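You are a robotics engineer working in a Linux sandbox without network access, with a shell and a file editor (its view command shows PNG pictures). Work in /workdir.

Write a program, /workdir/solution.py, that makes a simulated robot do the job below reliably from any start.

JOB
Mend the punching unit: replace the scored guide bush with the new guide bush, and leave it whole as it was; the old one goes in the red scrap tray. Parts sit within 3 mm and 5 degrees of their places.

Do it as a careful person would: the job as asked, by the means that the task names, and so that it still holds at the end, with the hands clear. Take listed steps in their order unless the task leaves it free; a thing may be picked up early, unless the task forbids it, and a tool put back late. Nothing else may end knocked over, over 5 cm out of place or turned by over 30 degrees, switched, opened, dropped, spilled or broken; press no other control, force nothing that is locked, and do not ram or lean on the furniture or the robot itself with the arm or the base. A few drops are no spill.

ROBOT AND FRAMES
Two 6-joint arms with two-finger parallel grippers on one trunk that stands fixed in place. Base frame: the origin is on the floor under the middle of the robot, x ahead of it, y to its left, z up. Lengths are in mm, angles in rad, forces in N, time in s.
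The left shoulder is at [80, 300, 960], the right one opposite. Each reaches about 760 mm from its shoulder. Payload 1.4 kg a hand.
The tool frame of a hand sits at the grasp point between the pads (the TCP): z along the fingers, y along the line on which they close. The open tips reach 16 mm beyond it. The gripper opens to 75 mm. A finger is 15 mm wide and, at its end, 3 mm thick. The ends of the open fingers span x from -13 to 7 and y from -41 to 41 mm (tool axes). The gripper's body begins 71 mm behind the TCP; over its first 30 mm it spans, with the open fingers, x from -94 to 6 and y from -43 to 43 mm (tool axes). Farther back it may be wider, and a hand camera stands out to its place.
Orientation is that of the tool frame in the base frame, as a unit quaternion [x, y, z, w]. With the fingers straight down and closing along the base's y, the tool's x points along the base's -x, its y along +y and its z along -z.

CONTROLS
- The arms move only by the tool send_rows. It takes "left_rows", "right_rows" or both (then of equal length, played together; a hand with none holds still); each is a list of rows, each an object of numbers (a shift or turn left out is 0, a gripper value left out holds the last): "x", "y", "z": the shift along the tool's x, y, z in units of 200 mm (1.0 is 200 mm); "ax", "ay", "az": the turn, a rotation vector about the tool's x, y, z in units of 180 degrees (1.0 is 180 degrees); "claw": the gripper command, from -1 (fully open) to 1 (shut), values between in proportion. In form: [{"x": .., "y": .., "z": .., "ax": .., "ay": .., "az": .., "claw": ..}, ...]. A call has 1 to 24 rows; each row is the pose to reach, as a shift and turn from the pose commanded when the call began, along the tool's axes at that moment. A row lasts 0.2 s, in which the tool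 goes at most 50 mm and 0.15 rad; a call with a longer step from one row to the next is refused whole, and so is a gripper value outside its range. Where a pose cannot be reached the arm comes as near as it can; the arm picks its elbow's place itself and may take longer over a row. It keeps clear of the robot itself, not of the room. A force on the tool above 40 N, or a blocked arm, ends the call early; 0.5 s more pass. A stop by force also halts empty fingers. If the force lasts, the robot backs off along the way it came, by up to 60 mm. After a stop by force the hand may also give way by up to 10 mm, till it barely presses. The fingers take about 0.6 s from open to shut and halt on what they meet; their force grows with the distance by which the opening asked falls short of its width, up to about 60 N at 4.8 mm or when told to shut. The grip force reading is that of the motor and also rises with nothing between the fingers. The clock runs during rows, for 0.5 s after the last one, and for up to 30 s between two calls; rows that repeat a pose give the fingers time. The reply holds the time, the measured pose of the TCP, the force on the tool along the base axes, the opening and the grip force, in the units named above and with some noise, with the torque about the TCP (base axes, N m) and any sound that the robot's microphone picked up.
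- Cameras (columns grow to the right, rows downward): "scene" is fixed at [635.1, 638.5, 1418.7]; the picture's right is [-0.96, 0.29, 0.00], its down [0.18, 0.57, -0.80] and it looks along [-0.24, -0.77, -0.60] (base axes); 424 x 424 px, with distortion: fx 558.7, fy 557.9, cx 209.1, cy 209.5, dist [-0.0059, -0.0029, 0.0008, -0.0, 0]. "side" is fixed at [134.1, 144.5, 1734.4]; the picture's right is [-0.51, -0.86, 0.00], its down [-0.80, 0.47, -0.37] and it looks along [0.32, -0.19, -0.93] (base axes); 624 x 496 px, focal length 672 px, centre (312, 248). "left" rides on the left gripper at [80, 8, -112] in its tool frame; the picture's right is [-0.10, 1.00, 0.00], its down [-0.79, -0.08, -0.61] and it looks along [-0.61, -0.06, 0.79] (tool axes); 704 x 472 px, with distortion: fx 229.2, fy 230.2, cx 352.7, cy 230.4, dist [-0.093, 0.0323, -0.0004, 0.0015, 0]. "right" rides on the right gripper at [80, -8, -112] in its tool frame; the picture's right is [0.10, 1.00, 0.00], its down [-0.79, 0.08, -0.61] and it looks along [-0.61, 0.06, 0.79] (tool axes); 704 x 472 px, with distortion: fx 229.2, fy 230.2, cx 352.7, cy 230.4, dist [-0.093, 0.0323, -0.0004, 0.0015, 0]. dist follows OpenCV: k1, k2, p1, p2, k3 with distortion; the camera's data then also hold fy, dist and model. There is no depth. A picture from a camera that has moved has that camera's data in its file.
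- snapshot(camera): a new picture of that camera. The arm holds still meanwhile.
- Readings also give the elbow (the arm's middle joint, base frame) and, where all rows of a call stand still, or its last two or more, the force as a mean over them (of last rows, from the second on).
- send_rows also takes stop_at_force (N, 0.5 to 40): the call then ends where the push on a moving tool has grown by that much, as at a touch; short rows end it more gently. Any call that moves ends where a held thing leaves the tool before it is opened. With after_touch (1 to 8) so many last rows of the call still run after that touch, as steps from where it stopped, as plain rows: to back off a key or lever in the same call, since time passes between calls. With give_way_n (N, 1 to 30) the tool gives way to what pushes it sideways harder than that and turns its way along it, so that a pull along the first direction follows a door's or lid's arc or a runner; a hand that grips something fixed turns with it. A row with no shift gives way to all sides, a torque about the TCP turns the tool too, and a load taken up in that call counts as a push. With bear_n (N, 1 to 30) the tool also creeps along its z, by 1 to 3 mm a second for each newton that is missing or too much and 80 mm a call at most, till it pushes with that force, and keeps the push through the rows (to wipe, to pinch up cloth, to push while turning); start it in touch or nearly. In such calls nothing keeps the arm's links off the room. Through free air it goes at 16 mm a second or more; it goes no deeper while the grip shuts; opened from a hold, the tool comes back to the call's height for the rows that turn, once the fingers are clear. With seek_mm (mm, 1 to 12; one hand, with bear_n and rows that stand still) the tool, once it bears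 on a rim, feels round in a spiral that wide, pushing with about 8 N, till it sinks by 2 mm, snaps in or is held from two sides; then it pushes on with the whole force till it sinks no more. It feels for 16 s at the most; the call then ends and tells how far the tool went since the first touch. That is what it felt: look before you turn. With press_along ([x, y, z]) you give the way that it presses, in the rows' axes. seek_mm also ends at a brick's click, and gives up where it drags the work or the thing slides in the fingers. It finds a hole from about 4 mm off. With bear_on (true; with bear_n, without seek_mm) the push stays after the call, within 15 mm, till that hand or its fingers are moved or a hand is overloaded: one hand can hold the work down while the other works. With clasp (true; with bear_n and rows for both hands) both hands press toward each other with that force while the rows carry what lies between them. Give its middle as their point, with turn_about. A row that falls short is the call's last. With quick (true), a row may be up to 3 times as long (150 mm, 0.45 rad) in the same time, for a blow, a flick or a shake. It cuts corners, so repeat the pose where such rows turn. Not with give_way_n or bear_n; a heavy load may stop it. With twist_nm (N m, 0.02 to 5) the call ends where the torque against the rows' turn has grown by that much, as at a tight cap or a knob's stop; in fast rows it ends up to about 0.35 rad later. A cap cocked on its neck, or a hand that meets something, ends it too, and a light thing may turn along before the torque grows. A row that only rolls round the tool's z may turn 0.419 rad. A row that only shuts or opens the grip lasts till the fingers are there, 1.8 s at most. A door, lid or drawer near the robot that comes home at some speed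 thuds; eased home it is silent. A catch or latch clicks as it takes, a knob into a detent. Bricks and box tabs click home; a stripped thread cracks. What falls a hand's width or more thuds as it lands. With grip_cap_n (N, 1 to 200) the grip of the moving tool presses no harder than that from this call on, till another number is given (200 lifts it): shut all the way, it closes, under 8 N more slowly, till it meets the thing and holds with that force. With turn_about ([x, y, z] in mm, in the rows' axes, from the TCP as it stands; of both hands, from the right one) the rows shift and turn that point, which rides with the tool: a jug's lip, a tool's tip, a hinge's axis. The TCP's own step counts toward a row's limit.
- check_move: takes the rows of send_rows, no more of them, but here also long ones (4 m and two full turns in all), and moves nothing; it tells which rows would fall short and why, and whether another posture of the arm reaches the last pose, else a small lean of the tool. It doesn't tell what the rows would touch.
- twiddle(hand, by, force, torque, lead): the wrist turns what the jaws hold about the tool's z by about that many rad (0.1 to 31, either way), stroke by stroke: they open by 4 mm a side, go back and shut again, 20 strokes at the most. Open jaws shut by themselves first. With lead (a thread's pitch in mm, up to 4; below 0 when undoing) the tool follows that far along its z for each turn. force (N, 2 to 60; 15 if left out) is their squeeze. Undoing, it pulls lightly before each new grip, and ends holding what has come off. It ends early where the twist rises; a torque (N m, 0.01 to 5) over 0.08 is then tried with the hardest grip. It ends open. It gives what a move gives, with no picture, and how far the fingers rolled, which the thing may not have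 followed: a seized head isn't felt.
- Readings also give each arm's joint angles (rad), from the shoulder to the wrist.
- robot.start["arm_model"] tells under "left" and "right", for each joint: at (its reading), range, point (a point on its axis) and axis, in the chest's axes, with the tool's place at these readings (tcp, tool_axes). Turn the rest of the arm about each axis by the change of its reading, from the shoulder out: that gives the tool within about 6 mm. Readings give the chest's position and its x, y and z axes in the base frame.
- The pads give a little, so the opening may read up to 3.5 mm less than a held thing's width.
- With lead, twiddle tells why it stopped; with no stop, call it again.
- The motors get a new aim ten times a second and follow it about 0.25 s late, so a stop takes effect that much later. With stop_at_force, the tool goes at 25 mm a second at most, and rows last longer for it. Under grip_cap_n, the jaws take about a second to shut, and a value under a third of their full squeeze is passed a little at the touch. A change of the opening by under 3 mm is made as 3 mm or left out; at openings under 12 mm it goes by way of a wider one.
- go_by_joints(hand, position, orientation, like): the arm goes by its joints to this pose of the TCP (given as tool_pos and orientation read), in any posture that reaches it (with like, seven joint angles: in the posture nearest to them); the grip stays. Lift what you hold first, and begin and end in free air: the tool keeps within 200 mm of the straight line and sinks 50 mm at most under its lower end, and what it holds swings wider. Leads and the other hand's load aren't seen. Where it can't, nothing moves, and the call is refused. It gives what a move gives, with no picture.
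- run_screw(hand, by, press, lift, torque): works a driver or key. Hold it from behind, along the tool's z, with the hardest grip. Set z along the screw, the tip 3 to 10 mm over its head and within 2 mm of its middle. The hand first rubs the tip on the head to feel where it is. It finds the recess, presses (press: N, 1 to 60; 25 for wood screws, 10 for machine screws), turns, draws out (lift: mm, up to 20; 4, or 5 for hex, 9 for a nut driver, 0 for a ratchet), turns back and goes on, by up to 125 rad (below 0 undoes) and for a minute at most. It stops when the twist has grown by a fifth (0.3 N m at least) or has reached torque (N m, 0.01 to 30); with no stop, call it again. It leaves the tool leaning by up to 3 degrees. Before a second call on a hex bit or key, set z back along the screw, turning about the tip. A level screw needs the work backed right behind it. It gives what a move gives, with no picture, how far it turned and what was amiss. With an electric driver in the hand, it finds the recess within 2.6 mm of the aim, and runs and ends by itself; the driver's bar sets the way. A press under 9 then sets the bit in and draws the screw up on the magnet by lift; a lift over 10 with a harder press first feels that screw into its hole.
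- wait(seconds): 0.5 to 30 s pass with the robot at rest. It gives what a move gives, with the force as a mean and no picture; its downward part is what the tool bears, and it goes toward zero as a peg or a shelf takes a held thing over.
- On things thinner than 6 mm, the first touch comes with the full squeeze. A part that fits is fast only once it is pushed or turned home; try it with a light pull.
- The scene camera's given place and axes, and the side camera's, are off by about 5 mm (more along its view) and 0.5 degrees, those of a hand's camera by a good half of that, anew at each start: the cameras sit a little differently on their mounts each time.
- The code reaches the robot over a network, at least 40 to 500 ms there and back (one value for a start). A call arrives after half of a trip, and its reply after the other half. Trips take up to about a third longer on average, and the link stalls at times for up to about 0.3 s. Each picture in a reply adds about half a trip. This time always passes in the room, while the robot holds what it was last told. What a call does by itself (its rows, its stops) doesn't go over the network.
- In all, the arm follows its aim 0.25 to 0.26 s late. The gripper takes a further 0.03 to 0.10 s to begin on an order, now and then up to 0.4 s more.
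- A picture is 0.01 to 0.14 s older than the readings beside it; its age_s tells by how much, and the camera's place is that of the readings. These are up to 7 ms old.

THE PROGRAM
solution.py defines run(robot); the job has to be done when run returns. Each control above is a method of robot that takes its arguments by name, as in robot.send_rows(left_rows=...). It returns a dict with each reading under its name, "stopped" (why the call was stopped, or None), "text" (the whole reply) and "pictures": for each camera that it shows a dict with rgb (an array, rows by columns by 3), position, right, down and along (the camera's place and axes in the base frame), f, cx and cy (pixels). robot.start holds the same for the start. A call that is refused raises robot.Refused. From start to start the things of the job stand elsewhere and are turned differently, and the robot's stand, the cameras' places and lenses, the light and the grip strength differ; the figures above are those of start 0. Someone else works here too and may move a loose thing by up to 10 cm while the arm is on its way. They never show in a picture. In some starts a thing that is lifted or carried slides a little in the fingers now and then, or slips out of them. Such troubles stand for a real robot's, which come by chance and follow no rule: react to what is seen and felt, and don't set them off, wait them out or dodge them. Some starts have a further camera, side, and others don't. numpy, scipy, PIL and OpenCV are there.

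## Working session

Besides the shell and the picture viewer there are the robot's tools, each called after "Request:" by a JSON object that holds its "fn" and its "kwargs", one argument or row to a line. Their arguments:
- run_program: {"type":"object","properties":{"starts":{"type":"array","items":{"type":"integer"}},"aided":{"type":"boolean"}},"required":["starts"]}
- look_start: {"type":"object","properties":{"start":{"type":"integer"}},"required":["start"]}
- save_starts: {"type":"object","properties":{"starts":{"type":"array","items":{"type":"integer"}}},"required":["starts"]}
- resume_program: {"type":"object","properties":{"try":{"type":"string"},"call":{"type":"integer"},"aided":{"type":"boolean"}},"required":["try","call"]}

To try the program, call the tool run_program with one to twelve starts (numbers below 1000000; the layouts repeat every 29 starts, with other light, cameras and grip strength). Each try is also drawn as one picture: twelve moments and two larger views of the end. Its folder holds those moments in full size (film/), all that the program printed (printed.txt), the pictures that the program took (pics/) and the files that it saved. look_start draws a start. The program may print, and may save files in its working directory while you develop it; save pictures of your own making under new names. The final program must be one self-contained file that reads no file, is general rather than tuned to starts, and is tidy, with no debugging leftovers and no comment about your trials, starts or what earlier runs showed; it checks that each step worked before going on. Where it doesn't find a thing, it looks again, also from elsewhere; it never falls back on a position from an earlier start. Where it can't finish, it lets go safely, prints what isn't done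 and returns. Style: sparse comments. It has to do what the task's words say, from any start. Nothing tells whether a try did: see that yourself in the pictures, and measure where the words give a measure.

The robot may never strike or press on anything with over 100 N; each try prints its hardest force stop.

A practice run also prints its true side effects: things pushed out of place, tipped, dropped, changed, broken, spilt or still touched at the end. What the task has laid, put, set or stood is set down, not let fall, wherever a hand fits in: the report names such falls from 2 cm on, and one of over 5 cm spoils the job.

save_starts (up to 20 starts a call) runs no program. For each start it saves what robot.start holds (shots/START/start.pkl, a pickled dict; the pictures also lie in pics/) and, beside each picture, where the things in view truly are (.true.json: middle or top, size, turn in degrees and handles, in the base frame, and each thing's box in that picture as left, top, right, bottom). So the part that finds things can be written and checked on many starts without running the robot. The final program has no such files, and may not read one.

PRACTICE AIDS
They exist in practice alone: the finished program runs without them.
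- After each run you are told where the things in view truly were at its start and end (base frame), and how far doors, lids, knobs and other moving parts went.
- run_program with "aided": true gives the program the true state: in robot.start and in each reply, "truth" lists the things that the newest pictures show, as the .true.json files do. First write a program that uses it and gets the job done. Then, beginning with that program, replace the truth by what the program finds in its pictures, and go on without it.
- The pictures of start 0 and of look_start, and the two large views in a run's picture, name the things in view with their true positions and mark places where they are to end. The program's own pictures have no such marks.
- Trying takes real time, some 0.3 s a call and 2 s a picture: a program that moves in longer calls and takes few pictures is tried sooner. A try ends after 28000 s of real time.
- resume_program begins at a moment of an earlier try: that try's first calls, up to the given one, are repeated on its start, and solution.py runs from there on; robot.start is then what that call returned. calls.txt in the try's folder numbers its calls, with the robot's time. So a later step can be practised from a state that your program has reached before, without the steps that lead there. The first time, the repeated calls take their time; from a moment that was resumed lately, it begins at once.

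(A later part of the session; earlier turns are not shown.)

```bash
cd /workdir; cat dev/p3_hand.py
```

```text
LOG = []  #D
# For each joint: the lag from friction, the least step it makes (rad), and its stiffness (N mm / rad).
PLAY = vec(3, 15, 11, 11, 5, 6) / 1000
COARSE = vec(0, 6, 0, 0, 6, 10) / 1000
STIFF = vec(80, 80, 80, 10, 10, 10) * 1000


def hand_points(gap):
    """Points on the outside of fingers, gripper and camera, in the tool frame."""
    rings = ((16, -4, 3), (6, -13, 5), (-4, -20, 6), (-14, -27, 8), (-25, -34, 13), (-37, -48, 18), (-48, -62, 22), (-60, -78, 22))
    points = [(x, s * (gap / 2 + u), z) for z, front, wide in rings for s in (-1, 1)
              for x, u in ((7, 0), (7, wide), (front, 0), (front, wide / 2), (front / 2, wide))]
    points += [(x, y, z) for x in (7, -25, -60, -94) for y in (-45, -20, 0, 20, 45) for z in (-71, -101)]
    points += [(x, y, z) for x, z in ((35, -100), (62, -95), (85, -88), (103, -103), (105, -125)) for y in (-28, -10, 10, 28)]
    return np.array(points, float)


def behind_hand(eye, P, gap):
    hidden = behind_box(eye, P, vec(-94, -60, -101), vec(10, 60, -58))
    for s in (-1, 1):
        for front, wide, back, tip in ((-8, 6, -14, 16), (-20, 9, -14, 4), (-36, 15, -30, -10), (-62, 22, -60, -24)):
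            y = sorted((s * (gap / 2 - 1), s * (gap / 2 + wide)))
            hidden |= behind_box(eye, P, vec(front, y[0], back), vec(8, y[1], tip))
    return hidden


def between(start, end, step):
    """Poses on the straight way to end."""
    (p0, R0), (p1, R1) = start, end
    twist = rotvec(R1 @ R0.T)
    n = int(max(norm(p1 - p0) / step, norm(twist) / 0.09)) + 1
    return [(p0 + (p1 - p0) * k / n, rot(twist * k / n) @ R0) for k in range(1, n + 1)]


class Hand:
    """One arm. Its readings are tied to the world by an error (shift, turn) and the unit's place (yaw, origin)."""

    def __init__(self, robot, side, things):
        self.robot, self.side, self.things = robot, side, things
        self.arm = Arm(robot.start["arm_model"][side], vec(*robot.start["chest position"]))
        self.shoulder = self.arm.points[0]
        self.take(robot.start)
        self.aim, self.goal, self.lead, self.trim = self.q, self.q, np.zeros(6), np.zeros(6)
        self.state = np.zeros(10)
        self.doubt = np.diag(np.r_[[8.0] * 3, rad([3, 3, 3, 5]), 35, 35, 8] ** 2)
        self.last_look, self.held = self.p, None
        pic = Picture(robot.start["pictures"][side])
        self.cam_R, self.cam_t = self.R.T @ pic.R, self.R.T @ (pic.t - self.p)
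        self.mount, self.mount_looks = Fit(I3, np.zeros(3), np.zeros(6), spread(3.5, 0.3), 0, 0), 0
        self.calibrate(pic)

    def calibrate(self, pic):
        """Finds how the camera sits on its mount from the open fingers in its picture."""
        pic.R, pic.t = self.cam_R, self.cam_t
        edges, start, reaches = finger_outline(74.85), None, (2, 2)
        if not self.mount_looks:
            light = cv2.GaussianBlur(np.log(pic.img.mean(2) + 10), (0, 0), 1)
            _, _, n = normals(pic, edges, I3, np.zeros(3))
            shifts = np.mgrid[-10:11:2, -10:11, -9:10:3].reshape(3, -1).T
            uv = pic.project(edges[:, :3] + shifts[:, None])
            best = (sample(light, uv - 2 * n) - sample(light, uv + 2 * n)).mean(1).argmax()
            start, reaches = np.r_[shifts[best], 0.0, 0.0, 0.0], (4, 2, 2)
        fit = fit_pose(pic, lambda eye: edges, self.mount.R, self.mount.p, self.mount.cov, None, None, reaches, start)
        if fit.share > 0.7:
            self.mount, self.mount_looks = fit, self.mount_looks + 1
        LOG.append(('mount', self.side, fit.p, rotvec(fit.R), fit.share))  #D

    def take(self, reply):
        self.reply = reply  #D
        self.p = vec(*reply[self.side + "_tool_pos"])
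        self.R = Rotation.from_quat(reply[self.side + "_orientation"]).as_matrix()
        self.q = self.arm.inverse(self.p, self.R, vec(*reply[self.side + "_joint angles"])[self.arm.keep])[0]
        self.gap = reply[self.side + "_finger_gap"]

    def swing(self, p):
        return turn(np.arctan2(p[1] - self.shoulder[1], p[0] - self.shoulder[0]))

    def to_world(self, p, R, state=None):
        e = self.state if state is None else state
        A, W = self.swing(p), turn(-e[6])
        return W @ (p + A @ e[:3] - e[7:]), W @ rot(A @ e[3:6]) @ R

    def to_read(self, p, R):
        e = self.state
        true = turn(e[6]) @ p + e[7:]
        A = self.swing(true - self.swing(true) @ e[:3])
        return true - A @ e[:3], rot(-A @ e[3:6]) @ turn(e[6]) @ R

    def pose(self):
        return self.to_world(self.p, self.R)

    def heading(self, p):
        d = p - turn(-self.state[6]) @ (self.shoulder - self.state[7:])
        return np.arctan2(d[1], d[0])

    def reaches(self, p, R):
        q, miss = self.arm.inverse(*self.to_read(p, R), self.q)
        return miss < 1 and q[2] > 0.8 and min((q - self.arm.limits[:, 0]).min(), (self.arm.limits[:, 1] - q).min()) > 0.07

    def eased(self, p, R):
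        """The orientation nearest to R, leaning along the arm, in which p can be reached."""
        across = turn(self.heading(p)) @ -Y
        for a in sorted(range(-21, 43, 3), key=abs):
            if self.reaches(p, rot(across * rad(a)) @ R):
                return rot(across * rad(a)) @ R
        raise Trouble("a place is out of the arm's reach")

    def send(self, aims, gap=None):
        """Plays the joints' aims. False if the arm was stopped or fell short."""
        fine = []
        for a, b in zip([self.aim] + aims, aims):
            (p0, R0, _), (p1, R1, _) = self.arm.forward(a), self.arm.forward(b)
            n = int(max(norm(p1 - p0) / 36, norm(rotvec(R1 @ R0.T)) / 0.12)) + 1
            fine += [a + (b - a) * k / n for k in range(1, n + 1)]
        for i in range(0, len(fine), 24):
            p0, R0, _ = self.arm.forward(self.aim)
            rows = []
            for self.aim in fine[i:i + 24]:
                p, R, _ = self.arm.forward(self.aim)
                rows.append(dict(zip(("x", "y", "z", "ax", "ay", "az"), np.r_[(p - p0) @ R0 / 200, rotvec(R0.T @ R) / np.pi].tolist())))
                if gap is not None:
                    rows[-1]["claw"] = float(1 - gap / 37.5)
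            reply = self.robot.send_rows(**{self.side + "_rows": rows})
            self.take(reply)
            LOG.append(('send', self.side, reply, p, R, self.pose(), {}, len(rows), self.trim.copy()))  #D
            stopped = reply["stopped"] or "out of reach" in reply["text"]
            if stopped:
                self.aim = self.goal = self.q
            if self.held and self.gap < self.held.width - 5:
                raise Dropped(f"the {self.held.name} slipped out of the fingers")
            if stopped:
                return False
        return True

    def jaws(self, gap):
        return self.send([self.aim] * 3, gap)

    def lever(self, q):
        """How the joints move the held part's foot, or else the TCP."""
        _, R, J = self.arm.forward(q)
        return J[:3] + np.cross(J[3:].T, R @ self.held.in_p if self.held else np.zeros(3)).T

    def follow(self, poses, gap=None, gain=0.5):
        """Goes through poses, leading each joint by its friction; gain is the share of the miss that later aims make up for."""
        aims = []
        for pose in poses:
            q = self.arm.inverse(*self.to_read(*pose), self.goal)[0]
            self.lead, self.goal = np.clip(self.lead + 3 * (q - self.goal), -PLAY, PLAY), q
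            aims.append(q + self.lead + self.trim)
        if not self.send(aims, gap):
            return False
        # Base, elbow and wrist pitch stand in for the other joints, which would jump over small misses.
        miss, J = self.goal - self.q, self.lever(self.q)
        small = np.clip(miss, -COARSE, COARSE)
        miss[[0, 2, 3]] += np.linalg.lstsq(J[:, [0, 2, 3]], J @ small, rcond=0.03)[0]
        self.trim = np.clip(self.trim + gain * (miss - small), -0.035, 0.035)
        return True

    def planned(self):
        return self.to_world(*self.arm.forward(self.goal)[:2])

    def move(self, p, R, step=4.0, gain=0.5):
        return self.follow(between(self.planned(), (p, R), step), gain=gain)

    def descend(self, p, R):
        """Comes down in short steps until the hand is truly at p's height."""
        for height in (6, 4, 2, 0.5, -1, -2.5, -4):
            if self.pose()[0][2] > p[2] + 1:
                self.move(p + height * Z, R)

    def bear(self, p, R, force, rows=4):
        """Aims beyond a pose by so much that the soft joints push with this force there."""
        self.goal = self.arm.inverse(*self.to_read(p, R), self.goal)[0]
        way = np.linalg.solve(self.arm.forward(self.goal)[2], np.r_[Z * np.sign(force[2]), 0, 0, 0])
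        self.lead = np.clip(10 * way, -PLAY, PLAY) * (0, 1, 1, 0, 0, 0)
        aim = self.goal + self.lead + self.trim + self.lever(self.goal).T @ turn(self.state[6]) @ force / STIFF
        return self.send([self.aim + (aim - self.aim) * k / rows for k in range(1, rows + 1)])

    def relax(self):
        self.bear(*self.pose(), np.zeros(3), 2)

    def foot(self):
        p, R = self.pose()
        return p + R @ self.held.in_p

    def floor(self, p, R, margin=18):
        """The lowest height of the TCP over p at which hand and load stay clear of everything."""
        P = hand_points(self.gap)
        if self.held:
            P = np.vstack([P, self.held.shape.rims[::8, :3] @ self.held.in_R.T + self.held.in_p])
        P = P @ R.T + p * (1, 1, 0)
        heights = [-P[:, 2].min()]
        for thing in self.things:
            if thing is not self.held and thing.p is not None:
                heights += list(thing.top() - P[thing.shape.aside(thing.own(P)) < margin, 2])
        return max(heights) + margin

    def travel(self, p, R, gap=None):
        """Goes over everything in the way to p, or to the lowest clear place above it."""
        p0, R0 = self.pose()
        poses = [(p0, R0)] + between((p0, R0), (p, R), 20)
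        z = np.array([self.floor(*pose) for pose in poses])
        z = np.array([max(z[max(k - 2, 0):k + 3].max(), pose[0][2]) for k, pose in enumerate(poses)])
        z = np.minimum(np.maximum.accumulate(z), np.maximum.accumulate(z[::-1])[::-1])
        if z[0] > p0[2] + 6:
            self.rise(z[0] - p0[2])
        places = [vec(*a[:2], h) for (a, _), h in zip(poses, z)] + [vec(*p[:2], max(p[2], self.floor(p, R)))]
        poses = [(a, self.eased(a, A)) for a, (_, A) in zip(places, poses + poses[-1:])][1:]
        if not self.follow([pose for pair in zip([self.pose()] + poses, poses) for pose in between(*pair, 12 if self.held else 30)], gap):
            raise Trouble("the arm was stopped on its way")

    def rise(self, height):
        p, R = self.pose()
        self.move(p + height * Z, self.eased(p + height * Z, R), 8)

    def hider(self, pic, but=None):
        def hidden(P):
            out = behind_hand(pic.eye, (P - pic.tcp) @ pic.axes, self.gap)
            for thing in self.things:
                if thing is not but and thing.p is not None:
                    out |= thing.hides(pic.t, P)
            return out
        return hidden

    def place(self, pic, state):
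        pic.tcp, pic.axes = self.to_world(*pic.read, state)
        pic.R, pic.t = pic.axes @ pic.tilt, pic.tcp + pic.axes @ pic.eye
        if self.held:
            self.held.R, self.held.p = pic.axes @ self.held.in_R, pic.tcp + pic.axes @ self.held.in_p
        return pic.tcp, pic.axes

    def snapshot(self):
        raw = self.robot.snapshot(camera=self.side)
        pic = Picture(raw["pictures"][self.side])
        pic.raw = raw  #D
        R = pic.R @ self.cam_R.T
        pic.read = pic.t - R @ self.cam_t, R
        if self.gap > 74 and self.mount_looks < 5:
            self.calibrate(pic)
        pic.tilt, pic.eye = self.mount.R.T @ self.cam_R, self.mount.R.T @ (self.cam_t - self.mount.p)
        self.place(pic, self.state)
        return pic

    def look(self, tag='', pic=None):
        """A picture, placed in the world by the frame's edges in it."""
        pic = pic or self.snapshot()
        moved, self.last_look = norm(pic.read[0] - self.last_look), pic.read[0]
        self.doubt += np.diag(np.r_[[1.2 + 0.02 * moved] * 3, rad([0.15 + 0.004 * moved] * 3), 0.001, 0.1, 0.1, 0] ** 2)
        steps = np.diag([1e-2] * 3 + [1e-4] * 4 + [1e-2] * 3)
        near = [self.place(pic, self.state + h) for h in steps]
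        tcp, axes = self.place(pic, self.state)
        H = -np.column_stack([np.r_[a - tcp, rotvec(A @ axes.T)] / h.sum() for (a, A), h in zip(near, steps)])
        cov, hidden = H @ self.doubt @ H.T, self.hider(pic, self.things[0])
        fit = fit_pose(pic, frame_outline, I3, np.zeros(3), cov, tcp, hidden, (7, 4, 2, 2))
        if fit.share < 0.78:
            for R, p in seek_frame(pic, hidden):
                start = np.r_[p - tcp + R @ tcp, rotvec(R)]
                other = fit_pose(pic, frame_outline, I3, np.zeros(3), cov, tcp, hidden, (8, 5, 3, 2, 2), start)
                fit = other if other.count > fit.count else fit
        pic.placed = fit.share > 0.62 and fit.count > 30
        if pic.placed:
            gain = self.doubt @ H.T @ np.linalg.inv(cov)
            true_p, true_R = tcp - fit.R.T @ fit.x[:3], fit.R.T @ axes
            for _ in range(3):
                a, A = self.place(pic, self.state)
                self.state = self.state - gain @ np.r_[true_p - a, rotvec(true_R @ A.T)]
            self.doubt = self.doubt - gain @ (cov - fit.cov) @ gain.T
        self.place(pic, self.state)
        self.note(pic, tag, fit)  #D
        return pic

    def note(self, pic, tag, fit=None):  #D
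        pic.log = dict(R=pic.R, t=pic.t, tcp=pic.tcp, axes=pic.axes, share=fit.share if fit else 0, count=fit.count if fit else 0, state=self.state.copy(), p=pic.read[0], Rr=pic.read[1], gap=self.gap, eye=pic.eye, tilt=pic.tilt, side=self.side, things={t.name: (t.R, t.p) for t in self.things}, held=self.held and self.held.name, notes=[])  #D
        LOG.append(('look', tag, pic.raw, self.reply, pic.log))  #D
```

```bash
cd /workdir; cat dev/p4_job.py
```

```text
SEAT, SPIGOT, REST = vec(0, 0, 44), vec(0, 0, 92), vec(0, 105, TOP)
BORE, MOUTH = vec(0, 0, 46), vec(0, 0, 99)


def grip_pose(shape, base, heading, pitch):
    R = lean(heading, pitch)
    x = 1 + 4 * np.sin(pitch)
    return base + Z * (shape.level + (7 - x) * np.sin(pitch)) - R @ vec(x, 0, 16), R


class Job:
    def __init__(self, robot):
        self.frame, self.block, self.tray = Thing("frame", FRAME), Thing("tool block", BLOCK), Thing("scrap tray", TRAY)
        self.old, self.new = Thing("scored bush", OLD_BUSH), Thing("new bush", NEW_BUSH)
        self.spring, self.punch = Thing("spring", SPRING), Thing("punch", PUNCH)
        self.things = [self.frame, self.block, self.tray, self.old, self.new, self.spring, self.punch]
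        self.hands = [Hand(robot, side, self.things) for side in ("left", "right")]
        self.hand = None
        robot.job = self  #D

    def find_unit(self):
        for pitch, swing in ((25, 0), (40, 0), (25, 25), (25, -25), (10, 0)):
            sightings = []
            for hand in self.hands:
                way = np.sign(hand.shoulder[1]) * rad(swing)
                post = hand.shoulder * (1, 1, 0) + turn(way) @ vec(230, 0, 1050)
                up = vec(*hand.p[:2], max(hand.p[2], 1020)), hand.R
                hand.follow(between((hand.p, hand.R), up, 30) + between(up, (post, lean(way, rad(pitch))), 30), 75)
            for hand in self.hands:
                pic = hand.snapshot()
                hand.note(pic, 'lookout')  #D
                fit = find_unit(pic, hand.hider(pic))
                if fit:
                    middle = pic.on_level(pic.project(fit.p + fit.R @ (60 * Z)), BENCH + 60)[0]
                    sightings.append((fit.count * fit.share, np.arctan2(fit.R[1, 0], fit.R[0, 0]), *middle[:2], BENCH))
            if sightings:
                place = vec(*max(sightings)[1:])
                self.hand = min(self.hands, key=lambda hand: norm(hand.shoulder - place[1:]))
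                self.hand.state[6:] = place
                self.frame.p, self.old.p, self.spring.p, self.punch.p = np.zeros(3), SEAT, SPIGOT, BORE
                return
        raise Trouble("the punching unit was not found")

    def spot(self, thing, pic, reach=15, centre=None):
        fit = seek(pic, thing.shape, thing.p if centre is None else centre, reach, self.hand.hider(pic, thing))
        if fit:
            thing.R, thing.p = turn(np.arctan2(fit.R[1, 0], fit.R[0, 0])), vec(*fit.p[:2], thing.p[2] if centre is None else centre[2])
        return fit is not None

    def look(self, tag=''):
        """A look; if the frame isn't made out, it is taken up again from higher up."""
        hand = self.hand
        pic = hand.look(tag)
        if not pic.placed:
            pose = hand.planned()
            hand.rise(70)
            hand.look('higher')
            hand.move(*pose, 8)
            pic = hand.look(tag)
        return pic

    def view(self, target):
        hand = self.hand
        heading = hand.heading(target)
        p = target * (1, 1, 0) + turn(heading) @ vec(-140, 0, 290)
        hand.travel(p, lean(heading, rad(15)))
        return hand.look('view')

    def find(self, *things):
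        """Looks from one place after another until all these loose things are seen."""
        targets = [thing.p for thing in things if thing.p is not None]
        for thing in things:
            thing.p = None
        for target in targets + [vec(x, y, 0) for x, y in ((0, 0), (30, -150), (0, 150), (80, -30), (-80, -60), (0, -280), (0, 300))]:
            pic = self.view(target)
            for thing in things:
                if thing.p is None and pic.placed:
                    self.spot(thing, pic, 320, vec(0, 120 if thing is self.tray else -40, 0))
            if all(thing.p is not None for thing in things):
                return
        raise Trouble("not found: " + ", ".join(thing.name for thing in things if thing.p is None))

    def opening(self, part):
        return 2 * part.shape.radius + 22

    def approach_ways(self, part, base, pitch, shape=None):
        """(cost, heading) for holding the part at base, the best first."""
        ways, points, shape = [], hand_points(self.opening(part)), shape or part.shape
        others = [thing for thing in self.things if thing is not part and thing.p is not None]
        for swing in (0, 15, -15, 30, -30, 45, -45, 60, -60):
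            heading = self.hand.heading(base) + rad(swing)
            p, R = grip_pose(shape, base, heading, pitch)
            P = points @ R.T + p
            room = min([15] + [thing.gap_to(P).min() for thing in others if thing.top() > P[:, 2].min() + 1])
            edges = shape.rims[::6, :3] + base
            edges = edges[edges[:, 2] > p[2] - 45]
            hidden = np.any([thing.hides(p + R @ self.hand.cam_t + 10 * Z, edges) for thing in others], 0).mean()
            ways.append((0.15 * abs(swing) + 0.3 * (15 - room) ** 2 + 25 * hidden, heading))
        return sorted(ways)

    def best_way(self, part, base, lift, pitch, shape=None):
        for cost, heading in self.approach_ways(part, base, pitch, shape)[:4]:
            p, R = grip_pose(shape or part.shape, base, heading, pitch)
            if self.hand.reaches(p, R) and self.hand.reaches(p + lift * Z, R):
                return cost, heading
        return 1000.0, self.hand.heading(base)

    def plan(self, part, lift, goals, liked):
        """The lean and heading for a grip that suits both where the part is and where it goes."""
        plans = []
        for pitch in rad(np.arange(10, 46, 4)):
            cost, heading = self.best_way(part, part.p, lift, pitch)
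            cost += sum(self.best_way(part, base, height, pitch, shape)[0] for shape, base, height in goals)
            plans.append((cost + 0.4 * abs(np.degrees(pitch) - liked), pitch, heading))
        LOG.append(('plan', part.name, min(plans)))  #D
        return min(plans)[1:]

    def sees(self, part, pic):
        if part.p[2] > 0:
            return pic.placed and (self.spot(part, pic, 6) if norm(part.p[:2]) > 20 else True)
        return pic.placed and self.spot(part, pic)

    def close_in(self, part, heading, pitch):
        """Brings the open fingers down round the part, by sight. False if it is no longer there."""
        hand = self.hand
        for _ in range(3):
            p, R = grip_pose(part.shape, part.p, heading, pitch)
            hand.move(p + 14 * Z, R)
            if not self.sees(part, hand.look('align')):
                return False
            p, R = grip_pose(part.shape, part.p, heading, pitch)
            hand.move(p + 9 * Z, R)
            hand.descend(p, R)
            pic = hand.look('around')
            if not self.sees(part, pic):
                return False
            miss = (grip_pose(part.shape, part.p, heading, pitch)[0] - pic.tcp) @ turn(heading)
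            if norm(miss / (2.4, 3, 2.2)) < 1:
                break
        return norm(miss / (3.5, 4, 3)) < 1

    def pick(self, part, lift, goals, liked):
        hand = self.hand
        for _ in range(5):
            pitch, heading = self.plan(part, lift, goals, liked)
            planned = part.p
            hand.travel(*grip_pose(part.shape, part.p, heading, pitch), self.opening(part))
            if not self.sees(part, self.look('hover')):
                self.find(part)
            elif norm(part.p - planned) < 10 and self.close_in(part, heading, pitch):
                hand.jaws(0)
                if abs(hand.gap + 1 - 2 * part.shape.radius) < 2.5:
                    self.take_hold(part, pitch)
                    return heading
                hand.jaws(self.opening(part))
        raise Trouble(f"the {part.name} could not be gripped")

    def take_hold(self, part, pitch):
        hand = self.hand
        pic = hand.look('gripped')
        level = part.p + part.shape.level * Z
        part.p = part.p - pic.axes[:, 1] * ((level - pic.tcp) @ pic.axes[:, 1])
        if part.shape is PARKED:
            part.shape, part.p = PUNCH, part.p - 50 * Z
        part.in_R, part.in_p = pic.axes.T, pic.axes.T @ (part.p - pic.tcp)
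        part.pitch, part.width, hand.held = pitch, hand.gap, part

    def watch(self, tag='', refit=True):
        """A look that also finds how the held part sits in the fingers."""
        hand, part = self.hand, self.hand.held
        pic = hand.look(tag)
        if refit:
            fit = fit_pose(pic, part.shape.outline, part.R, part.p, spread((2, 2, 0.1), (0.5, 0.5, 0.01)), None, hand.hider(pic, part))
            pic.log['notes'].append(('held', round(fit.share, 2), fit.count, (fit.p - part.p).round(1), np.degrees(fit.x[3:]).round(1)))  #D
            if fit.share > 0.6:
                part.p, part.in_p = fit.p, pic.axes.T @ (fit.p - pic.tcp)
        return pic

    def carry_pose(self, base, heading):
        """The hand's pose in which the held part stands upright at base."""
        part = self.hand.held
        R = lean(heading, part.pitch)
        R = rot(np.cross(R @ part.in_R[:, 2], Z)) @ R
        return base - R @ part.in_p, R

    def carry(self, base, heading, gain=0.5):
        R = self.hand.eased(*self.carry_pose(base, heading))
        self.hand.move(base - R @ self.hand.held.in_p, R, gain=gain)

    def lift(self, height, heading):
        """Draws the held part straight up until its foot is at this height."""
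        hand = self.hand
        base = hand.foot()
        for z in np.linspace(base[2], height, int((height - base[2]) / 30) + 2)[1:]:
            self.carry(vec(*base[:2], z), heading)
        self.watch('lift')

    def bring(self, base, heading, holder=None):
        """Carries the part to 12 mm above base, which is given from the holder's place if there is one."""
        hand = self.hand
        for _ in range(3):
            goal = base + (holder.p if holder else 0)
            hand.travel(*self.carry_pose(goal, heading))
            pic = self.watch('over')
            if holder and not self.spot(holder, pic):
                self.find(holder)
                continue
            goal = base + (holder.p if holder else 0)
            self.carry(goal + 16 * Z, heading)
            self.carry(goal + 12 * Z, heading)
            return goal
        raise Trouble(f"the {holder.name} was lost from sight")

    def set_down(self, base, heading):
        hand = self.hand
        self.carry(base + 4 * Z, heading)
        for _ in range(6):
            z = hand.foot()[2]
            hand.bear(*self.carry_pose(vec(*base[:2], z), heading), -2.2 * Z, 3)
            if hand.foot()[2] > z - 0.8 and z < base[2] + 3:
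                break
        self.watch('down', False)
        self.release(vec(*hand.held.p[:2], base[2]))

    def release(self, base):
        hand, part = self.hand, self.hand.held
        hand.relax()
        hand.held, part.R, part.p = None, I3, base
        hand.jaws(self.opening(part))

    def rub(self, mouth, heading, depth):
        """Slides the part lightly to and fro on the rim, along the jaws' line where the grip is stiff, until it is in by depth."""
        hand, axes = self.hand, turn(heading)
        self.carry(mouth + 6 * Z, heading)
        self.watch('aim')
        for height in (4, 2, 0):
            self.carry(mouth + height * Z, heading, 0.5 if height else 0)
        hand.bear(*self.carry_pose(mouth, heading), -1.8 * Z, 2)
        strokes, outward = {1: 1.5, -1: 1.5}, 0.0
        for k in range(44):
            out, _, z = (hand.foot() - mouth) @ axes
            LOG.append(('rub', k, (hand.foot() - mouth) @ axes))  #D
            if z < -depth:
                return True
            if abs(out) > 7:
                break
            way, sunk = (-1) ** k, max(0, -z - 4.5)
            lane = 0 if sunk else -(1.2 + k / 12) * np.sin(0.4 * k)
            outward = 0.7 * outward if sunk else np.clip(outward + 0.1 * (lane - out), -1.2, 1.2)
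            force = axes @ vec(outward + 0.12 * lane, way * strokes[way], -1.8 - 0.8 * sunk)
            hand.bear(*self.carry_pose(mouth + z * Z, heading), force)
            swing = way * (hand.foot() - mouth) @ axes[:, 1]
            strokes[way] = np.clip(strokes[way] + np.clip(0.16 * (4 - swing), -1, 0.5), 0.5, 3.5)
        return False

    def wring(self, heading, height, angle, pace, force, most):
        """Twists the part to and fro in the seat under a growing pull or push until its foot is at this height."""
        hand, way = self.hand, np.sign(force)
        force = abs(force)
        for k in range(70):
            z = hand.foot()[2]
            LOG.append(('wring', k, hand.foot(), force))  #D
            if way * (z - height) > 0:
                return True
            hand.bear(*self.carry_pose(z * Z, heading + rad(angle) * (-1) ** k), way * force * Z, 6)
            force = np.clip(force + np.clip(0.6 * (pace - way * (hand.foot()[2] - z)), -4, 1.5), 3, most)
            if k % 4 == 3:
                self.watch('wring', False)
        return False

    def fit(self, mouth, base, heading, depth):
        hand = self.hand
        for _ in range(4):
            self.bring(mouth, heading)
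            if self.rub(mouth, heading, depth) and self.wring(heading, base[2] + 1.5, 8, 3, -4, 18):
                hand.bear(*self.carry_pose(base, heading), -14 * Z)
                self.watch('home', False)
                self.release(base)
                return
            hand.relax()
            self.lift(mouth[2] + 14, heading)
        raise Trouble(f"the {hand.held.name} would not go in")

    def head_lift(self, pic):
        """How far the punch's head stands above the held collar."""
        punch = self.punch
        spots = punch.p + np.arange(88, 112, 0.5)[:, None] * punch.R[:, 2]
        best = next(sweep(pic, HEAD.outline, spots, blur=0.8), None)
        pic.log['notes'].append(('head', round(best[0], 2), round((best[2] - punch.p) @ punch.R[:, 2] - 90, 1)))  #D
        return (best[2] - punch.p) @ punch.R[:, 2] - 90 if best else np.inf

    def thread(self, mouth, heading, holder=None):
        """Dips the hanging punch at one spot after another until its tip enters the hole."""
        hand, punch = self.hand, self.punch
        for k in range(12):
            spot = mouth + turn(2.4 * k) @ X * 0.6 * np.sqrt(k)
            self.carry(spot + 8 * Z, heading, 0.25)
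            self.carry(spot + 6 * Z, heading)
            pic = self.watch('aim', bool(holder))
            if holder and self.spot(holder, pic, 4):
                spot, mouth = spot + holder.p - mouth * (1, 1, 0), holder.p + mouth * Z
            for height in (4, 2, 0, -2, -7):
                self.carry(spot + height * Z, heading, 0.5 if height > 0 else 0)
            if self.tip_depth(mouth) > 1.8:
                self.carry(vec(*punch.p[:2], mouth[2] - 15), heading, 0)
                if self.tip_depth(mouth) > 6:
                    return True
            self.carry(spot + 12 * Z, heading, 0.25)
        return False

    def tip_depth(self, mouth):
        lift = self.head_lift(self.watch('dip', False))
        return mouth[2] - self.punch.p[2] - lift

    def lower_collar(self, base, heading):
        hand = self.hand
        for z in np.linspace(hand.foot()[2], base[2] + 8, 4)[1:]:
            self.carry(vec(*base[:2], z), heading, 0.3)
        self.watch('lower', False)
        self.set_down(base, heading)

    def park_punch(self):
        punch, block = self.punch, self.block
        heading = self.pick(punch, 105, [(PUNCH, block.p - 50 * Z, 105)], 20)
        self.lift(self.spring.top() + 14, heading)
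        for _ in range(4):
            heading = self.best_way(punch, block.p - 50 * Z, 105, punch.pitch)[1]
            if self.thread(self.bring(BLOCK.high * Z, heading, block), heading, block):
                self.lower_collar(block.p - 50 * Z, heading)
                punch.shape, punch.p = PARKED, block.p
                return
        raise Trouble("the punch would not go into the tool block")

    def park_spring(self):
        spring = self.spring
        self.lift(SPIGOT[2] + 20, self.pick(spring, 30, [(SPRING, REST, 40)], 20))
        heading = self.best_way(spring, REST, 40, spring.pitch)[1]
        self.set_down(self.bring(REST, heading), heading)

    def scrap_old(self):
        hand, old, tray = self.hand, self.old, self.tray
        inward = tray.R.T @ turn(hand.heading(tray.p)) @ -X
        spot = tray.R @ np.clip(60 * inward, (-30, -18, 0), (30, 18, 0)) + 4 * Z
        heading = self.pick(old, 60, [(OLD_BUSH, tray.p + spot, 3)], 14)
        if not self.wring(heading, TOP + 2, 19, 1.5, 5, 14):
            raise Trouble("the scored bush would not come out")
        hand.relax()
        self.lift(TOP + 18, heading)
        heading = self.best_way(old, tray.p + spot, 3, old.pitch)[1]
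        self.set_down(self.bring(spot, heading, tray), heading)

    def fit_new(self):
        new = self.new
        self.lift(25, self.pick(new, 60, [(NEW_BUSH, SEAT, 60)], 18))
        self.fit(TOP * Z, SEAT, self.best_way(new, SEAT, 60, new.pitch)[1], 7)

    def refit_spring(self):
        spring = self.spring
        self.lift(TOP + 20, self.pick(spring, 40, [(SPRING, SPIGOT, 30)], 20))
        self.fit(MOUTH, SPIGOT, self.best_way(spring, SPIGOT, 30, spring.pitch)[1], 4.5)

    def refit_punch(self):
        hand, punch = self.hand, self.punch
        self.lift(BLOCK.high + 18, self.pick(punch, 105, [(PUNCH, BORE, 105)], 20))
        heading = self.best_way(punch, BORE, 105, punch.pitch)[1]
        for _ in range(4):
            self.bring(self.spring.top() * Z, heading)
            self.watch('aim')
            hand.descend(*self.carry_pose((self.spring.top() + 2) * Z, heading))
            self.carry(MOUTH + 14 * Z, heading)
            if self.thread(MOUTH, heading):
                self.lower_collar(BORE, heading)
                punch.p = BORE
                return
            self.lift(self.spring.top() + 14, heading)
        raise Trouble("the punch would not go into the bush")

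    def work(self):
        self.find_unit()
        self.find(self.new, self.block, self.tray)
        self.park_punch()
        self.park_spring()
        self.scrap_old()
        self.fit_new()
        self.refit_spring()
        self.refit_punch()
        self.view(np.zeros(3))


def run(robot):
    robot = Tape(robot)  #D
    try:
        job = Job(robot)
        job.work()
    except Dropped as trouble:  #D
        print("Not done:", trouble); hand = job.hand; hand.held.p = None; hand.held = None; LOG.append(('drop', str(trouble)))  #D
        hand.look('lost'); hand.jaws(75); hand.look('lost'); job.view(vec(0, -60, 0)); job.view(vec(0, 100, 0))  #D
    except Trouble as trouble:
        print("Not done:", trouble)
    finally:  #D
        pickle.dump(LOG, open('log.pkl', 'wb')); robot.save()  #D
```

```bash
cd /workdir; cat dev/p2_shapes.py; cat dev/tape.py; cat dev/build.py; cat dev/lib.py; cat dev/show.py; cat dev/full.py; cat dev/pics.py
```

```text
def finger_outline(gap):
    out = []
    for s in (-1, 1):
        tip, end, corner, front, kink, heel = ((x, s * (gap / 2 + u), z) for x, u, z in (
            (6.4, 0, 13.8), (6.4, 2.5, 13.8), (-6.5, 0, 14.1), (-33.6, 0, -25), (6.5, 7.3, -12.7), (6.3, 22.1, -48)))
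        out += [line(tip, end, -Z, DARK, step=0.8, trim=0.7), line(tip, corner, s * Y, DARK, step=4, trim=3),
                line(corner, front, s * Y, DARK), line(end, kink, -s * Y, DARK), line(kink, heel, -s * Y, DARK)]
    return np.vstack(out)


def circle(z, r, colour=ANY, x=0.0):
    a = np.linspace(0, 2 * np.pi, int(4 * r), endpoint=False)
    out = np.c_[np.cos(a), np.sin(a), 0 * a]
    return marks(r * out + vec(x, 0, z), np.cross(Z, out), -out, colour)


def behind_cylinder(eye, P, low, high, r):
    d = eye - P
    ends = (vec(low, high)[:, None] - P[:, 2]) / np.where(np.abs(d[:, 2]) < 1e-6, 1e-6, d[:, 2])
    first, last = np.maximum(ends.min(0), 0), np.minimum(ends.max(0), 1)
    s = np.clip(-(P[:, :2] * d[:, :2]).sum(1) / ((d[:, :2] ** 2).sum(1) + 1e-9), first, last)
    return (first < last) & (norm(P[:, :2] + s[:, None] * d[:, :2]) < r)


def behind_box(eye, P, low, high):
    d = np.where(np.abs(eye - P) < 1e-6, 1e-6, eye - P)
    a, b = (low - P) / d, (high - P) / d
    return np.maximum(np.minimum(a, b).max(1), 0) < np.minimum(np.maximum(a, b).min(1), 1)


class Round:
    """A turned part along z: cylinders (low, high, radius, colour or None), the fingertips' level on it, bores (z, radius)."""

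    def __init__(self, steps, level, bores=()):
        self.steps, self.level = steps, level
        self.low, self.high = min(s[0] for s in steps), max(s[1] for s in steps)
        self.radius = max(s[2] for s in steps)
        self.drawn = [step for step in steps if step[3] is not None]
        self.rims = np.vstack([circle(z, r) for low, high, r, _ in self.drawn for z in (low, high)[high - low < 3:]]
                              + [circle(z, r, DARK) for z, r in bores])

    def hides(self, eye, P, grow=-0.1):
        return np.any([behind_cylinder(eye, P, low - grow, high + grow, r + grow) for low, high, r, _ in self.steps], 0)

    def aside(self, P):
        return norm(P[:, :2]) - self.radius

    def outline(self, eye):
        out = [self.rims]
        for low, high, r, colour in self.drawn:
            if high - low > 3 and norm(eye[:2]) > r:
                for s in (-1, 1):
                    way = turn(s * np.arccos(r / norm(eye[:2]))) @ unit(eye * (1, 1, 0))
                    out.append(line(r * way + low * Z, r * way + high * Z, -way, colour, step=1.8, trim=1.2))
        out = np.vstack(out)
        return out[~self.hides(eye, out[:, :3])]


class Box:
    """An upright box standing on z = 0, with further marks on its top."""

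    def __init__(self, x, y, high, colour=ANY, top=()):
        self.corners = vec(x[0], y[0], 0), vec(x[1], y[1], high)
        self.low, self.high, self.colour, self.top = 0.0, high, colour, list(top)

    def hides(self, eye, P, grow=-0.1):
        return behind_box(eye, P, self.corners[0] - grow, self.corners[1] + grow)

    def aside(self, P):
        d = np.maximum(self.corners[0] - P, P - self.corners[1])[:, :2]
        return norm(np.maximum(d, 0)) + np.minimum(d.max(1), 0)

    def outline(self, eye):
        (x0, y0, _), (x1, y1, h) = self.corners
        ring = [vec(x0, y0, 0), vec(x1, y0, 0), vec(x1, y1, 0), vec(x0, y1, 0)]
        sides = [(a, b, np.cross(Z, unit(b - a))) for a, b in zip(ring, ring[1:] + ring[:1])]
        facing = [(eye - a) @ inward < 0 for a, _, inward in sides]
        out = list(self.top)
        for i, (a, b, inward) in enumerate(sides):
            out.append(line(a + h * Z, b + h * Z, inward, ANY if facing[i] else self.colour))
            if facing[i]:
                out.append(line(a, b, Z, self.colour))
            if facing[i] != facing[i - 1]:
                out.append(line(a, a + h * Z, b - a if facing[i] else inward, self.colour))
        return np.vstack(out)


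class Thing:
    """A shape and its place; p is None while the place is unknown."""

    def __init__(self, name, shape, p=None):
        self.name, self.shape, self.R, self.p = name, shape, I3, p

    def own(self, P):
        return (P - self.p) @ self.R

    def hides(self, eye, P):
        return self.shape.hides(self.own(eye), self.own(P), 1.5)

    def top(self):
        return self.p[2] + self.shape.high

    def gap_to(self, P):
        side, above = self.shape.aside(self.own(P)), P[:, 2] - self.top()
        return np.where((side > 0) & (above > 0), np.hypot(side, above), np.maximum(side, above))


# The unit's own frame is the world: origin on the bench under the punch, y from the nose to the back, z up.
TOP, NOSE, BACK, HALF = 82.0, -25.8, 136.8, 26.0
BENCH = 740.0
FRAME = Box((-HALF, HALF), (NOSE, BACK), TOP)
HOLE = circle(30, 5.9, DARK)
BLOCK = Box((-95.7, 28.3), (-26, 26), 30, ANY, [HOLE, circle(30, 12.65, DARK, -65.7)])
TRAY = Box((-65, 65), (-50, 50), 28, RED)
OLD_BUSH = Round([(3, 38.7, 12, ANY), (38.7, 48, 17.7, ANY), (48, 55, 7.6, None)], 40, [(55, 5.5)])
NEW_BUSH = Round([(3, 38.7, 12, YELLOW), (38.7, 48, 17.7, YELLOW), (48, 55, 7.6, None)], 40, [(55, 5.5)])
SPRING = Round([(1.2, 34, 15.75, RED)], 10, [(34, 8.4)])
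PUNCH = Round([(0.8, 80, 4.95, ANY), (80, 90, 16.8, ANY), (90, 101.7, 11, DARK), (101.7, 103.7, 9.4, DARK)], 81.5)
HEAD = Round([(0, 11.7, 10.85, DARK), (11.7, 13.7, 9.4, DARK)], 0)
PARKED = Round([(30, 40, 16.7, ANY), (40, 96, 4.95, ANY), (96, 107.7, 10.85, DARK), (107.7, 109.7, 9.4, DARK)], 32)
STACK = Round([(82, 92, 18, ANY), (92, 126, 15.8, RED), (126, 136, 17, ANY), (136, 150, 11, DARK)], 127)


def frame_outline(eye):
    s = 1.0 if eye[0] > 0 else -1.0
    far, rim, face = -s * 24.9, s * 25.25, s * HALF
    out = [line((far, NOSE, TOP), (far, BACK, TOP), s * X, GREEN), line((rim, NOSE, 81.25), (rim, BACK, 81.25), Z, GREEN, 1)]
    if eye[1] < BACK:
        out.append(line((far, BACK, TOP), (-far, BACK, TOP), -Y, GREEN))
    if eye[1] > NOSE:
        out.append(line((far, NOSE, TOP), (-far, NOSE, TOP), Y, GREEN))
    if abs(eye[0]) > HALF + 15:
        out += [line((face, 135.5, 1), (face, 135.5, 80.5), -Y, GREEN), line((face, -24.4, 0.8), (face, 135.5, 0.8), Z, GREEN),
                line((face, -24.5, 52), (face, -24.5, 80.5), Y, GREEN), line((face, -24.3, 1), (face, -24.3, 26), Y, GREEN),
                line((rim, NOSE, 27.7), (rim, 66, 27.7), Z, GREEN, 1)]
        if s < 0:
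            out += [line((face, 66, 24), (face, 122, 24), -Z, -DARK), line((face, 66, 4.3), (face, 66, 24), Y, -DARK),
                    line((face, 121.9, 4.3), (face, 121.9, 24), -Y, -DARK)]
    return np.vstack(out)


def seek_frame(pic, hidden, reach=56):
    """Rough shift and turn of the frame's outline that best fits the green in the picture."""
    soft = cv2.GaussianBlur(pic.img, (0, 0), 1)
    green = np.clip((soft[..., 1] - soft[..., 0]) / (soft.sum(2) + 20) * 10, 0, 1)
    green = cv2.GaussianBlur(green, (0, 0), 2)
    edges = frame_outline(pic.t)
    edges = edges[(edges[:, 12] == 0) & (edges[:, 10] == 1) & ~hidden(edges[:, :3])]
    middle = vec(0, 55, 50)
    sight = unit(middle - pic.t)
    shifts = np.mgrid[-reach:reach + 1:2, -reach:reach + 1:2].reshape(2, -1).T
    found = []
    for roll in rad([-8, -4, 0, 4, 8]):
        for depth in (-24, -12, 0, 12, 24):
            R = rot(sight * roll)
            p = middle - R @ middle + sight * depth
            _, uv, n = normals(pic, edges, R, p)
            at = uv + shifts[:, None]
            score = (sample(green, at + 3 * n) - sample(green, at - 3 * n)).mean(1)
            centre = pic.project(middle) + shifts[score.argmax()]
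            swing = rot(np.cross(sight, unit(pic.rays(centre)[0])))
            found.append((score.max(), swing @ R, pic.t + swing @ (p - pic.t)))
    return [f[1:] for f in sorted(found, key=lambda f: -f[0])[:4]]


def unit_outline(eye):
    frame, stack = frame_outline(eye), STACK.outline(eye)
    return np.vstack([frame[~STACK.hides(eye, frame[:, :3])], stack[np.abs(stack[:, 5]) > 0.5]])


def find_unit(pic, hidden):
    """The unit's best fit anywhere on the bench, for a picture placed in the base frame."""
    soft = cv2.GaussianBlur(pic.img, (0, 0), 2)
    green = (soft[..., 1] - np.maximum(soft[..., 0], soft[..., 2])) / (soft.sum(2) + 20)
    spots = grid(vec(450, 0, BENCH), (400, 750), 8)
    uv = pic.project(spots + 60 * Z)
    spots = spots[pic.inside(uv) & (sample(cv2.dilate(green, np.ones((9, 9))), uv) > 0.02)]
    fits = []
    for score, R, p in islice(sweep(pic, unit_outline, spots, rad(np.arange(0, 360, 10)), 2.5, hidden), 5):
        fit = fit_pose(pic, frame_outline, R, p, spread(15, 4), p + R @ vec(0, 55, 50),
                       lambda P: hidden(P) | STACK.hides((pic.t - p) @ R, (P - p) @ R, 2), (8, 6, 4, 3, 2))
        fit.score = score  #D
        if score > 0.55 and fit.share > 0.78 and fit.count > 120:
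            fits.append(fit)
    return max(fits, key=lambda f: f.count * f.share, default=None)


def tint(pic, spots, r, z, hue):
    """How much more of a hue there is in a ring at each spot than round about it."""
    inner, outer = (np.log(sample(pic.img, pic.project(spots[..., None, :] + ring[::len(ring) // 16, :3])) + 8) @ hue
                    for ring in (circle(z, r), circle(0, 2 * r + 30)))
    return inner.mean(-1) - np.median(outer, -1)


def seek(pic, shape, centre, reach, hidden):
    """The best fit of an upright shape within reach of centre, or None."""
    blur = max(1.0, 300 / norm(centre - pic.t))
    if shape is BLOCK:
        holes = islice(sweep(pic, lambda eye: HOLE, grid(centre, reach, 2), blur=0.8 * blur, hidden=hidden), 8)
        yaws = rad(np.arange(0, 360, 4))
        found = [c for _, _, p in holes for c in islice(sweep(pic, shape.outline, p[None], yaws, 1.2 * blur, hidden), 1)]
        least = 0.56
    elif shape is TRAY:
        spots = grid(centre, reach, 6)
        spots = spots[tint(pic, spots, 32, 15, RED) > 0.2]
        found, least = list(islice(sweep(pic, shape.outline, spots, rad(np.arange(0, 180, 6)), 2 * blur, hidden), 2)), 0.6
    else:
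        spots = grid(centre, reach, 3 if reach > 30 else 1.5)
        if shape is NEW_BUSH:
            spots = spots[tint(pic, spots, 13, 48, YELLOW) > 0.15]
        found, least = list(islice(sweep(pic, shape.outline, spots, blur=blur, hidden=hidden), 2)), 0.42
    for score, R, p in sorted(found, key=lambda c: -c[0])[:2]:
        fit = fit_pose(pic, shape.outline, R, p, spread((4, 4, 0.2), (0.1, 0.1, 3)), None, hidden, (4, 3, 2, 2))
        pic.log['notes'].append(('seek', round(score, 2), round(fit.share, 2), fit.count, fit.p.round(1)))  #D
        if score > least and fit.share > (0.3 if shape is TRAY else 0.45):
            return fit
    return None


SHAPES={k:v for k,v in globals().items() if isinstance(v,(Round,Box))}
def freeze(job):
    if job is None or job.hand is None: return None
    name={id(v):k for k,v in SHAPES.items()}
    def th(t): d=dict(t.__dict__); d['shape']=name[id(t.shape)]; return d
    def ha(h):
        d={k:v for k,v in h.__dict__.items() if k not in('robot','things','arm')}
        d['held']=h.held and job.things.index(h.held); d['mount']=dict(h.mount.__dict__); return d
    return pickle.dumps(([th(t) for t in job.things],[ha(h) for h in job.hands],job.hands.index(job.hand)))
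def restore(robot,run,n):
    start,calls,states=pickle.load(open(f'/workdir/runs/{run}/tape.pkl','rb'))
    robot.start=start; job=Job(robot); robot.job=job
    things,hands,k=pickle.loads(states[n])
    for t,d in zip(job.things,things): t.__dict__.update(d); t.shape=SHAPES[d['shape']]
    for h,d in zip(job.hands,hands):
        h.mount.__dict__.update(d.pop('mount')); h.__dict__.update(d); h.held=None if d['held'] is None else job.things[d['held']]
    job.hand=job.hands[k]
    return job
class Tape:
    def __init__(self,robot):
        self.robot,self.calls,self.states,self.job=robot,[],[],None
        self.start,self.Refused=robot.start,robot.Refused
    def __getattr__(self,name):
        def call(**kw):
            self.states.append(freeze(self.job))
            r=getattr(self.robot,name)(**kw)
            self.calls.append(name); return r
        return call
    def save(self):
        self.states.append(freeze(self.job)); pickle.dump((self.start,self.calls,self.states),open('tape.pkl','wb'))
import sys,re
parts=['p1_core','p2_shapes','p3_hand','p4_job']
if sys.argv[1]!='final': parts=parts+['tape']+sys.argv[2:]
s=''.join(open(f'/workdir/dev/{p}.py').read() for p in parts)
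if sys.argv[1]=='final':
    s=''.join(l for l in s.splitlines(True) if not l.rstrip().endswith('#D'))
    s=re.sub(r'\n{4,}','\n\n\n',s)
open('/workdir/solution.py','w').write(s); compile(s,'solution.py','exec'); print(len(s.splitlines()),'lines')
import sys,pickle,time,glob
exec(''.join(open(f'/workdir/dev/{p}.py').read() for p in ('p1_core','p2_shapes','p3_hand')))
np.set_printoptions(precision=1,suppress=True,linewidth=200)
def load(run):
    return pickle.load(open(f'/workdir/runs/{run}/log.pkl','rb'))
def looks(run): return [l for l in load(run) if l[0]=='look']
def picture(l):
    d=l[4]; pic=Picture(l[2]['pictures'][d['side']]); pic.R,pic.t,pic.tcp,pic.axes,pic.eye=d['R'],d['t'],d['tcp'],d['axes'],d['eye']; pic.gap=d['gap']; return pic
def truth(l,known=None):
    T=dict(known or {}); T.update({t['name']:t for t in l[2].get('truth',[])}); return T
def toW(T,name):
    fr=T['punching unit frame']; yaw=rad(fr['yaw']+90); O=vec(*fr['centre'])-turn(yaw)@vec(0,55.5,41)
    return turn(-yaw)@(vec(*T[name]['centre'])-O),rad(T[name]['yaw']-fr['yaw'])
def crop(pic,C,w,S=400,label='',marks=()):
    c=pic.project(C); k=S/w*((C-pic.t)@pic.R[:,2])/230
    M=np.array([[-k,0,S/2+k*c[0]],[0,-k,S/2+k*c[1]]])
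    a=cv2.warpAffine(pic.img,M,(S,S),flags=cv2.INTER_CUBIC); a=(255*(a.clip(0,255)/max(1,np.percentile(a,99.7))).clip(0,1)**0.8).astype(np.uint8).copy()
    for P in marks:
        for u in pic.project(P)@M[:,:2].T+M[:,2]: cv2.circle(a,(int(u[0]),int(u[1])),1,(0,255,255),-1)
    cv2.putText(a,label,(4,16),0,.5,(0,255,255),1); return a
def sheet(ims,n=4):
    while len(ims)%n: ims.append(ims[0]*0)
    cv2.imwrite('/tmp/v.png',np.vstack([np.hstack(ims[i:i+n]) for i in range(0,len(ims),n)])[...,::-1])
exec(open('/workdir/dev/lib.py').read())
NAME={'punch':('spring collar',85),'spring':('stripper spring',17),'scored bush':('scored guide bush',27.5),'new bush':('guide bush',27.5)}
def f(v): return '('+' '.join(f'{x:.1f}' for x in np.ravel(v))+')'
def fmt(n): return ' '.join(f(x) if isinstance(x,np.ndarray) else str(x) for x in n)
run=sys.argv[1]; a,b=(int(sys.argv[2]),int(sys.argv[3])) if len(sys.argv)>3 else (0,9999); sends='s' in sys.argv[4:]
k=-1; T={}; call=0
for l in load(run):
    if l[0]=='send':
        call+=1
        if sends and a<=k<b: r=l[2]; s=l[1]; print(f"      c{call} n{l[7]} t{r['clock']:.0f} tcp{f(l[5][0])} lag{f(vec(*r[s+'_tool_pos'])-l[3])} F{f(r[s+'_ft_force'])} Mz{r[s+'_moment'][2]} g{r[s+'_finger_gap']} {r['stopped'] or ''}", l[6] and list(l[6]) or '')
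        elif l[2]['stopped'] or 'out of reach' in l[2]['text']:
            if a<=k<b: print('   STOP',call,l[2]['stopped'],[x for x in l[2]['text'].split('\n') if 'reach' in x])
    elif l[0]=='look':
        k+=1; call+=1; T=truth(l,T); d=l[4]
        if not a<=k<b: continue
        t=f"{k} c{call} {l[1]} {d['share']:.2f}/{d['count']} tcp{f(d['tcp'])} g{d['gap']:.1f}"
        if d['held']:
            R,p=d['things'][d['held']]; t+=f" part{f(p)} tilt{f(np.degrees(R[:2,2]))}"
            n,h=NAME[d['held']]
            if n in truth(l) and 'punching unit frame' in T: t+=f" err{f(p+R[:,2]*h-toW(T,n)[0])} T{T[n].get('tilt')}"
        print(t,'|'.join(fmt(n) for n in d['notes']))
    elif l[0] in('rub','wring'):
        if a<=k<b: print(f(l[2])+(f'F{l[3]:.0f}' if l[0]=='wring' else ''),end=' ')
    elif l[0] not in('mount',) and a<=k<b: print('  ',fmt(l[:2]),*[f(np.r_[x[0],np.degrees(x[1:])]) if l[0]=='plan' else x for x in l[2:]])
exec(open('/workdir/dev/lib.py').read())
ims=[]
for a in sys.argv[1:]:
    run,idx=a.split(':'); L=looks(run)
    for i in map(int,idx.split(',')):
        pic=picture(L[i]); im=pic.img[::-1,::-1].clip(0,255); im=(255*(im/np.percentile(im,99.5)).clip(0,1)**.8).astype(np.uint8)[60:].copy()
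        cv2.putText(im,f'{run[-9:]} {i} {L[i][1]}',(4,16),0,.5,(0,255,255),1); ims.append(im)
sheet(ims,min(2,len(ims)))
exec(open('/workdir/dev/lib.py').read())
L=looks(sys.argv[1]); w=float(sys.argv[3]); C=sys.argv[4] if len(sys.argv)>4 else 'tcp'; ims=[]
for i in map(int,sys.argv[2].split(',')):
    pic=picture(L[i]); c=pic.tcp+Z*float(C[3:] or 0) if C.startswith('tcp') else vec(*map(float,C.split(',')))
    ims.append(crop(pic,c,w,380,f'{i} {L[i][1]}'))
sheet(ims,min(4,len(ims)))
```

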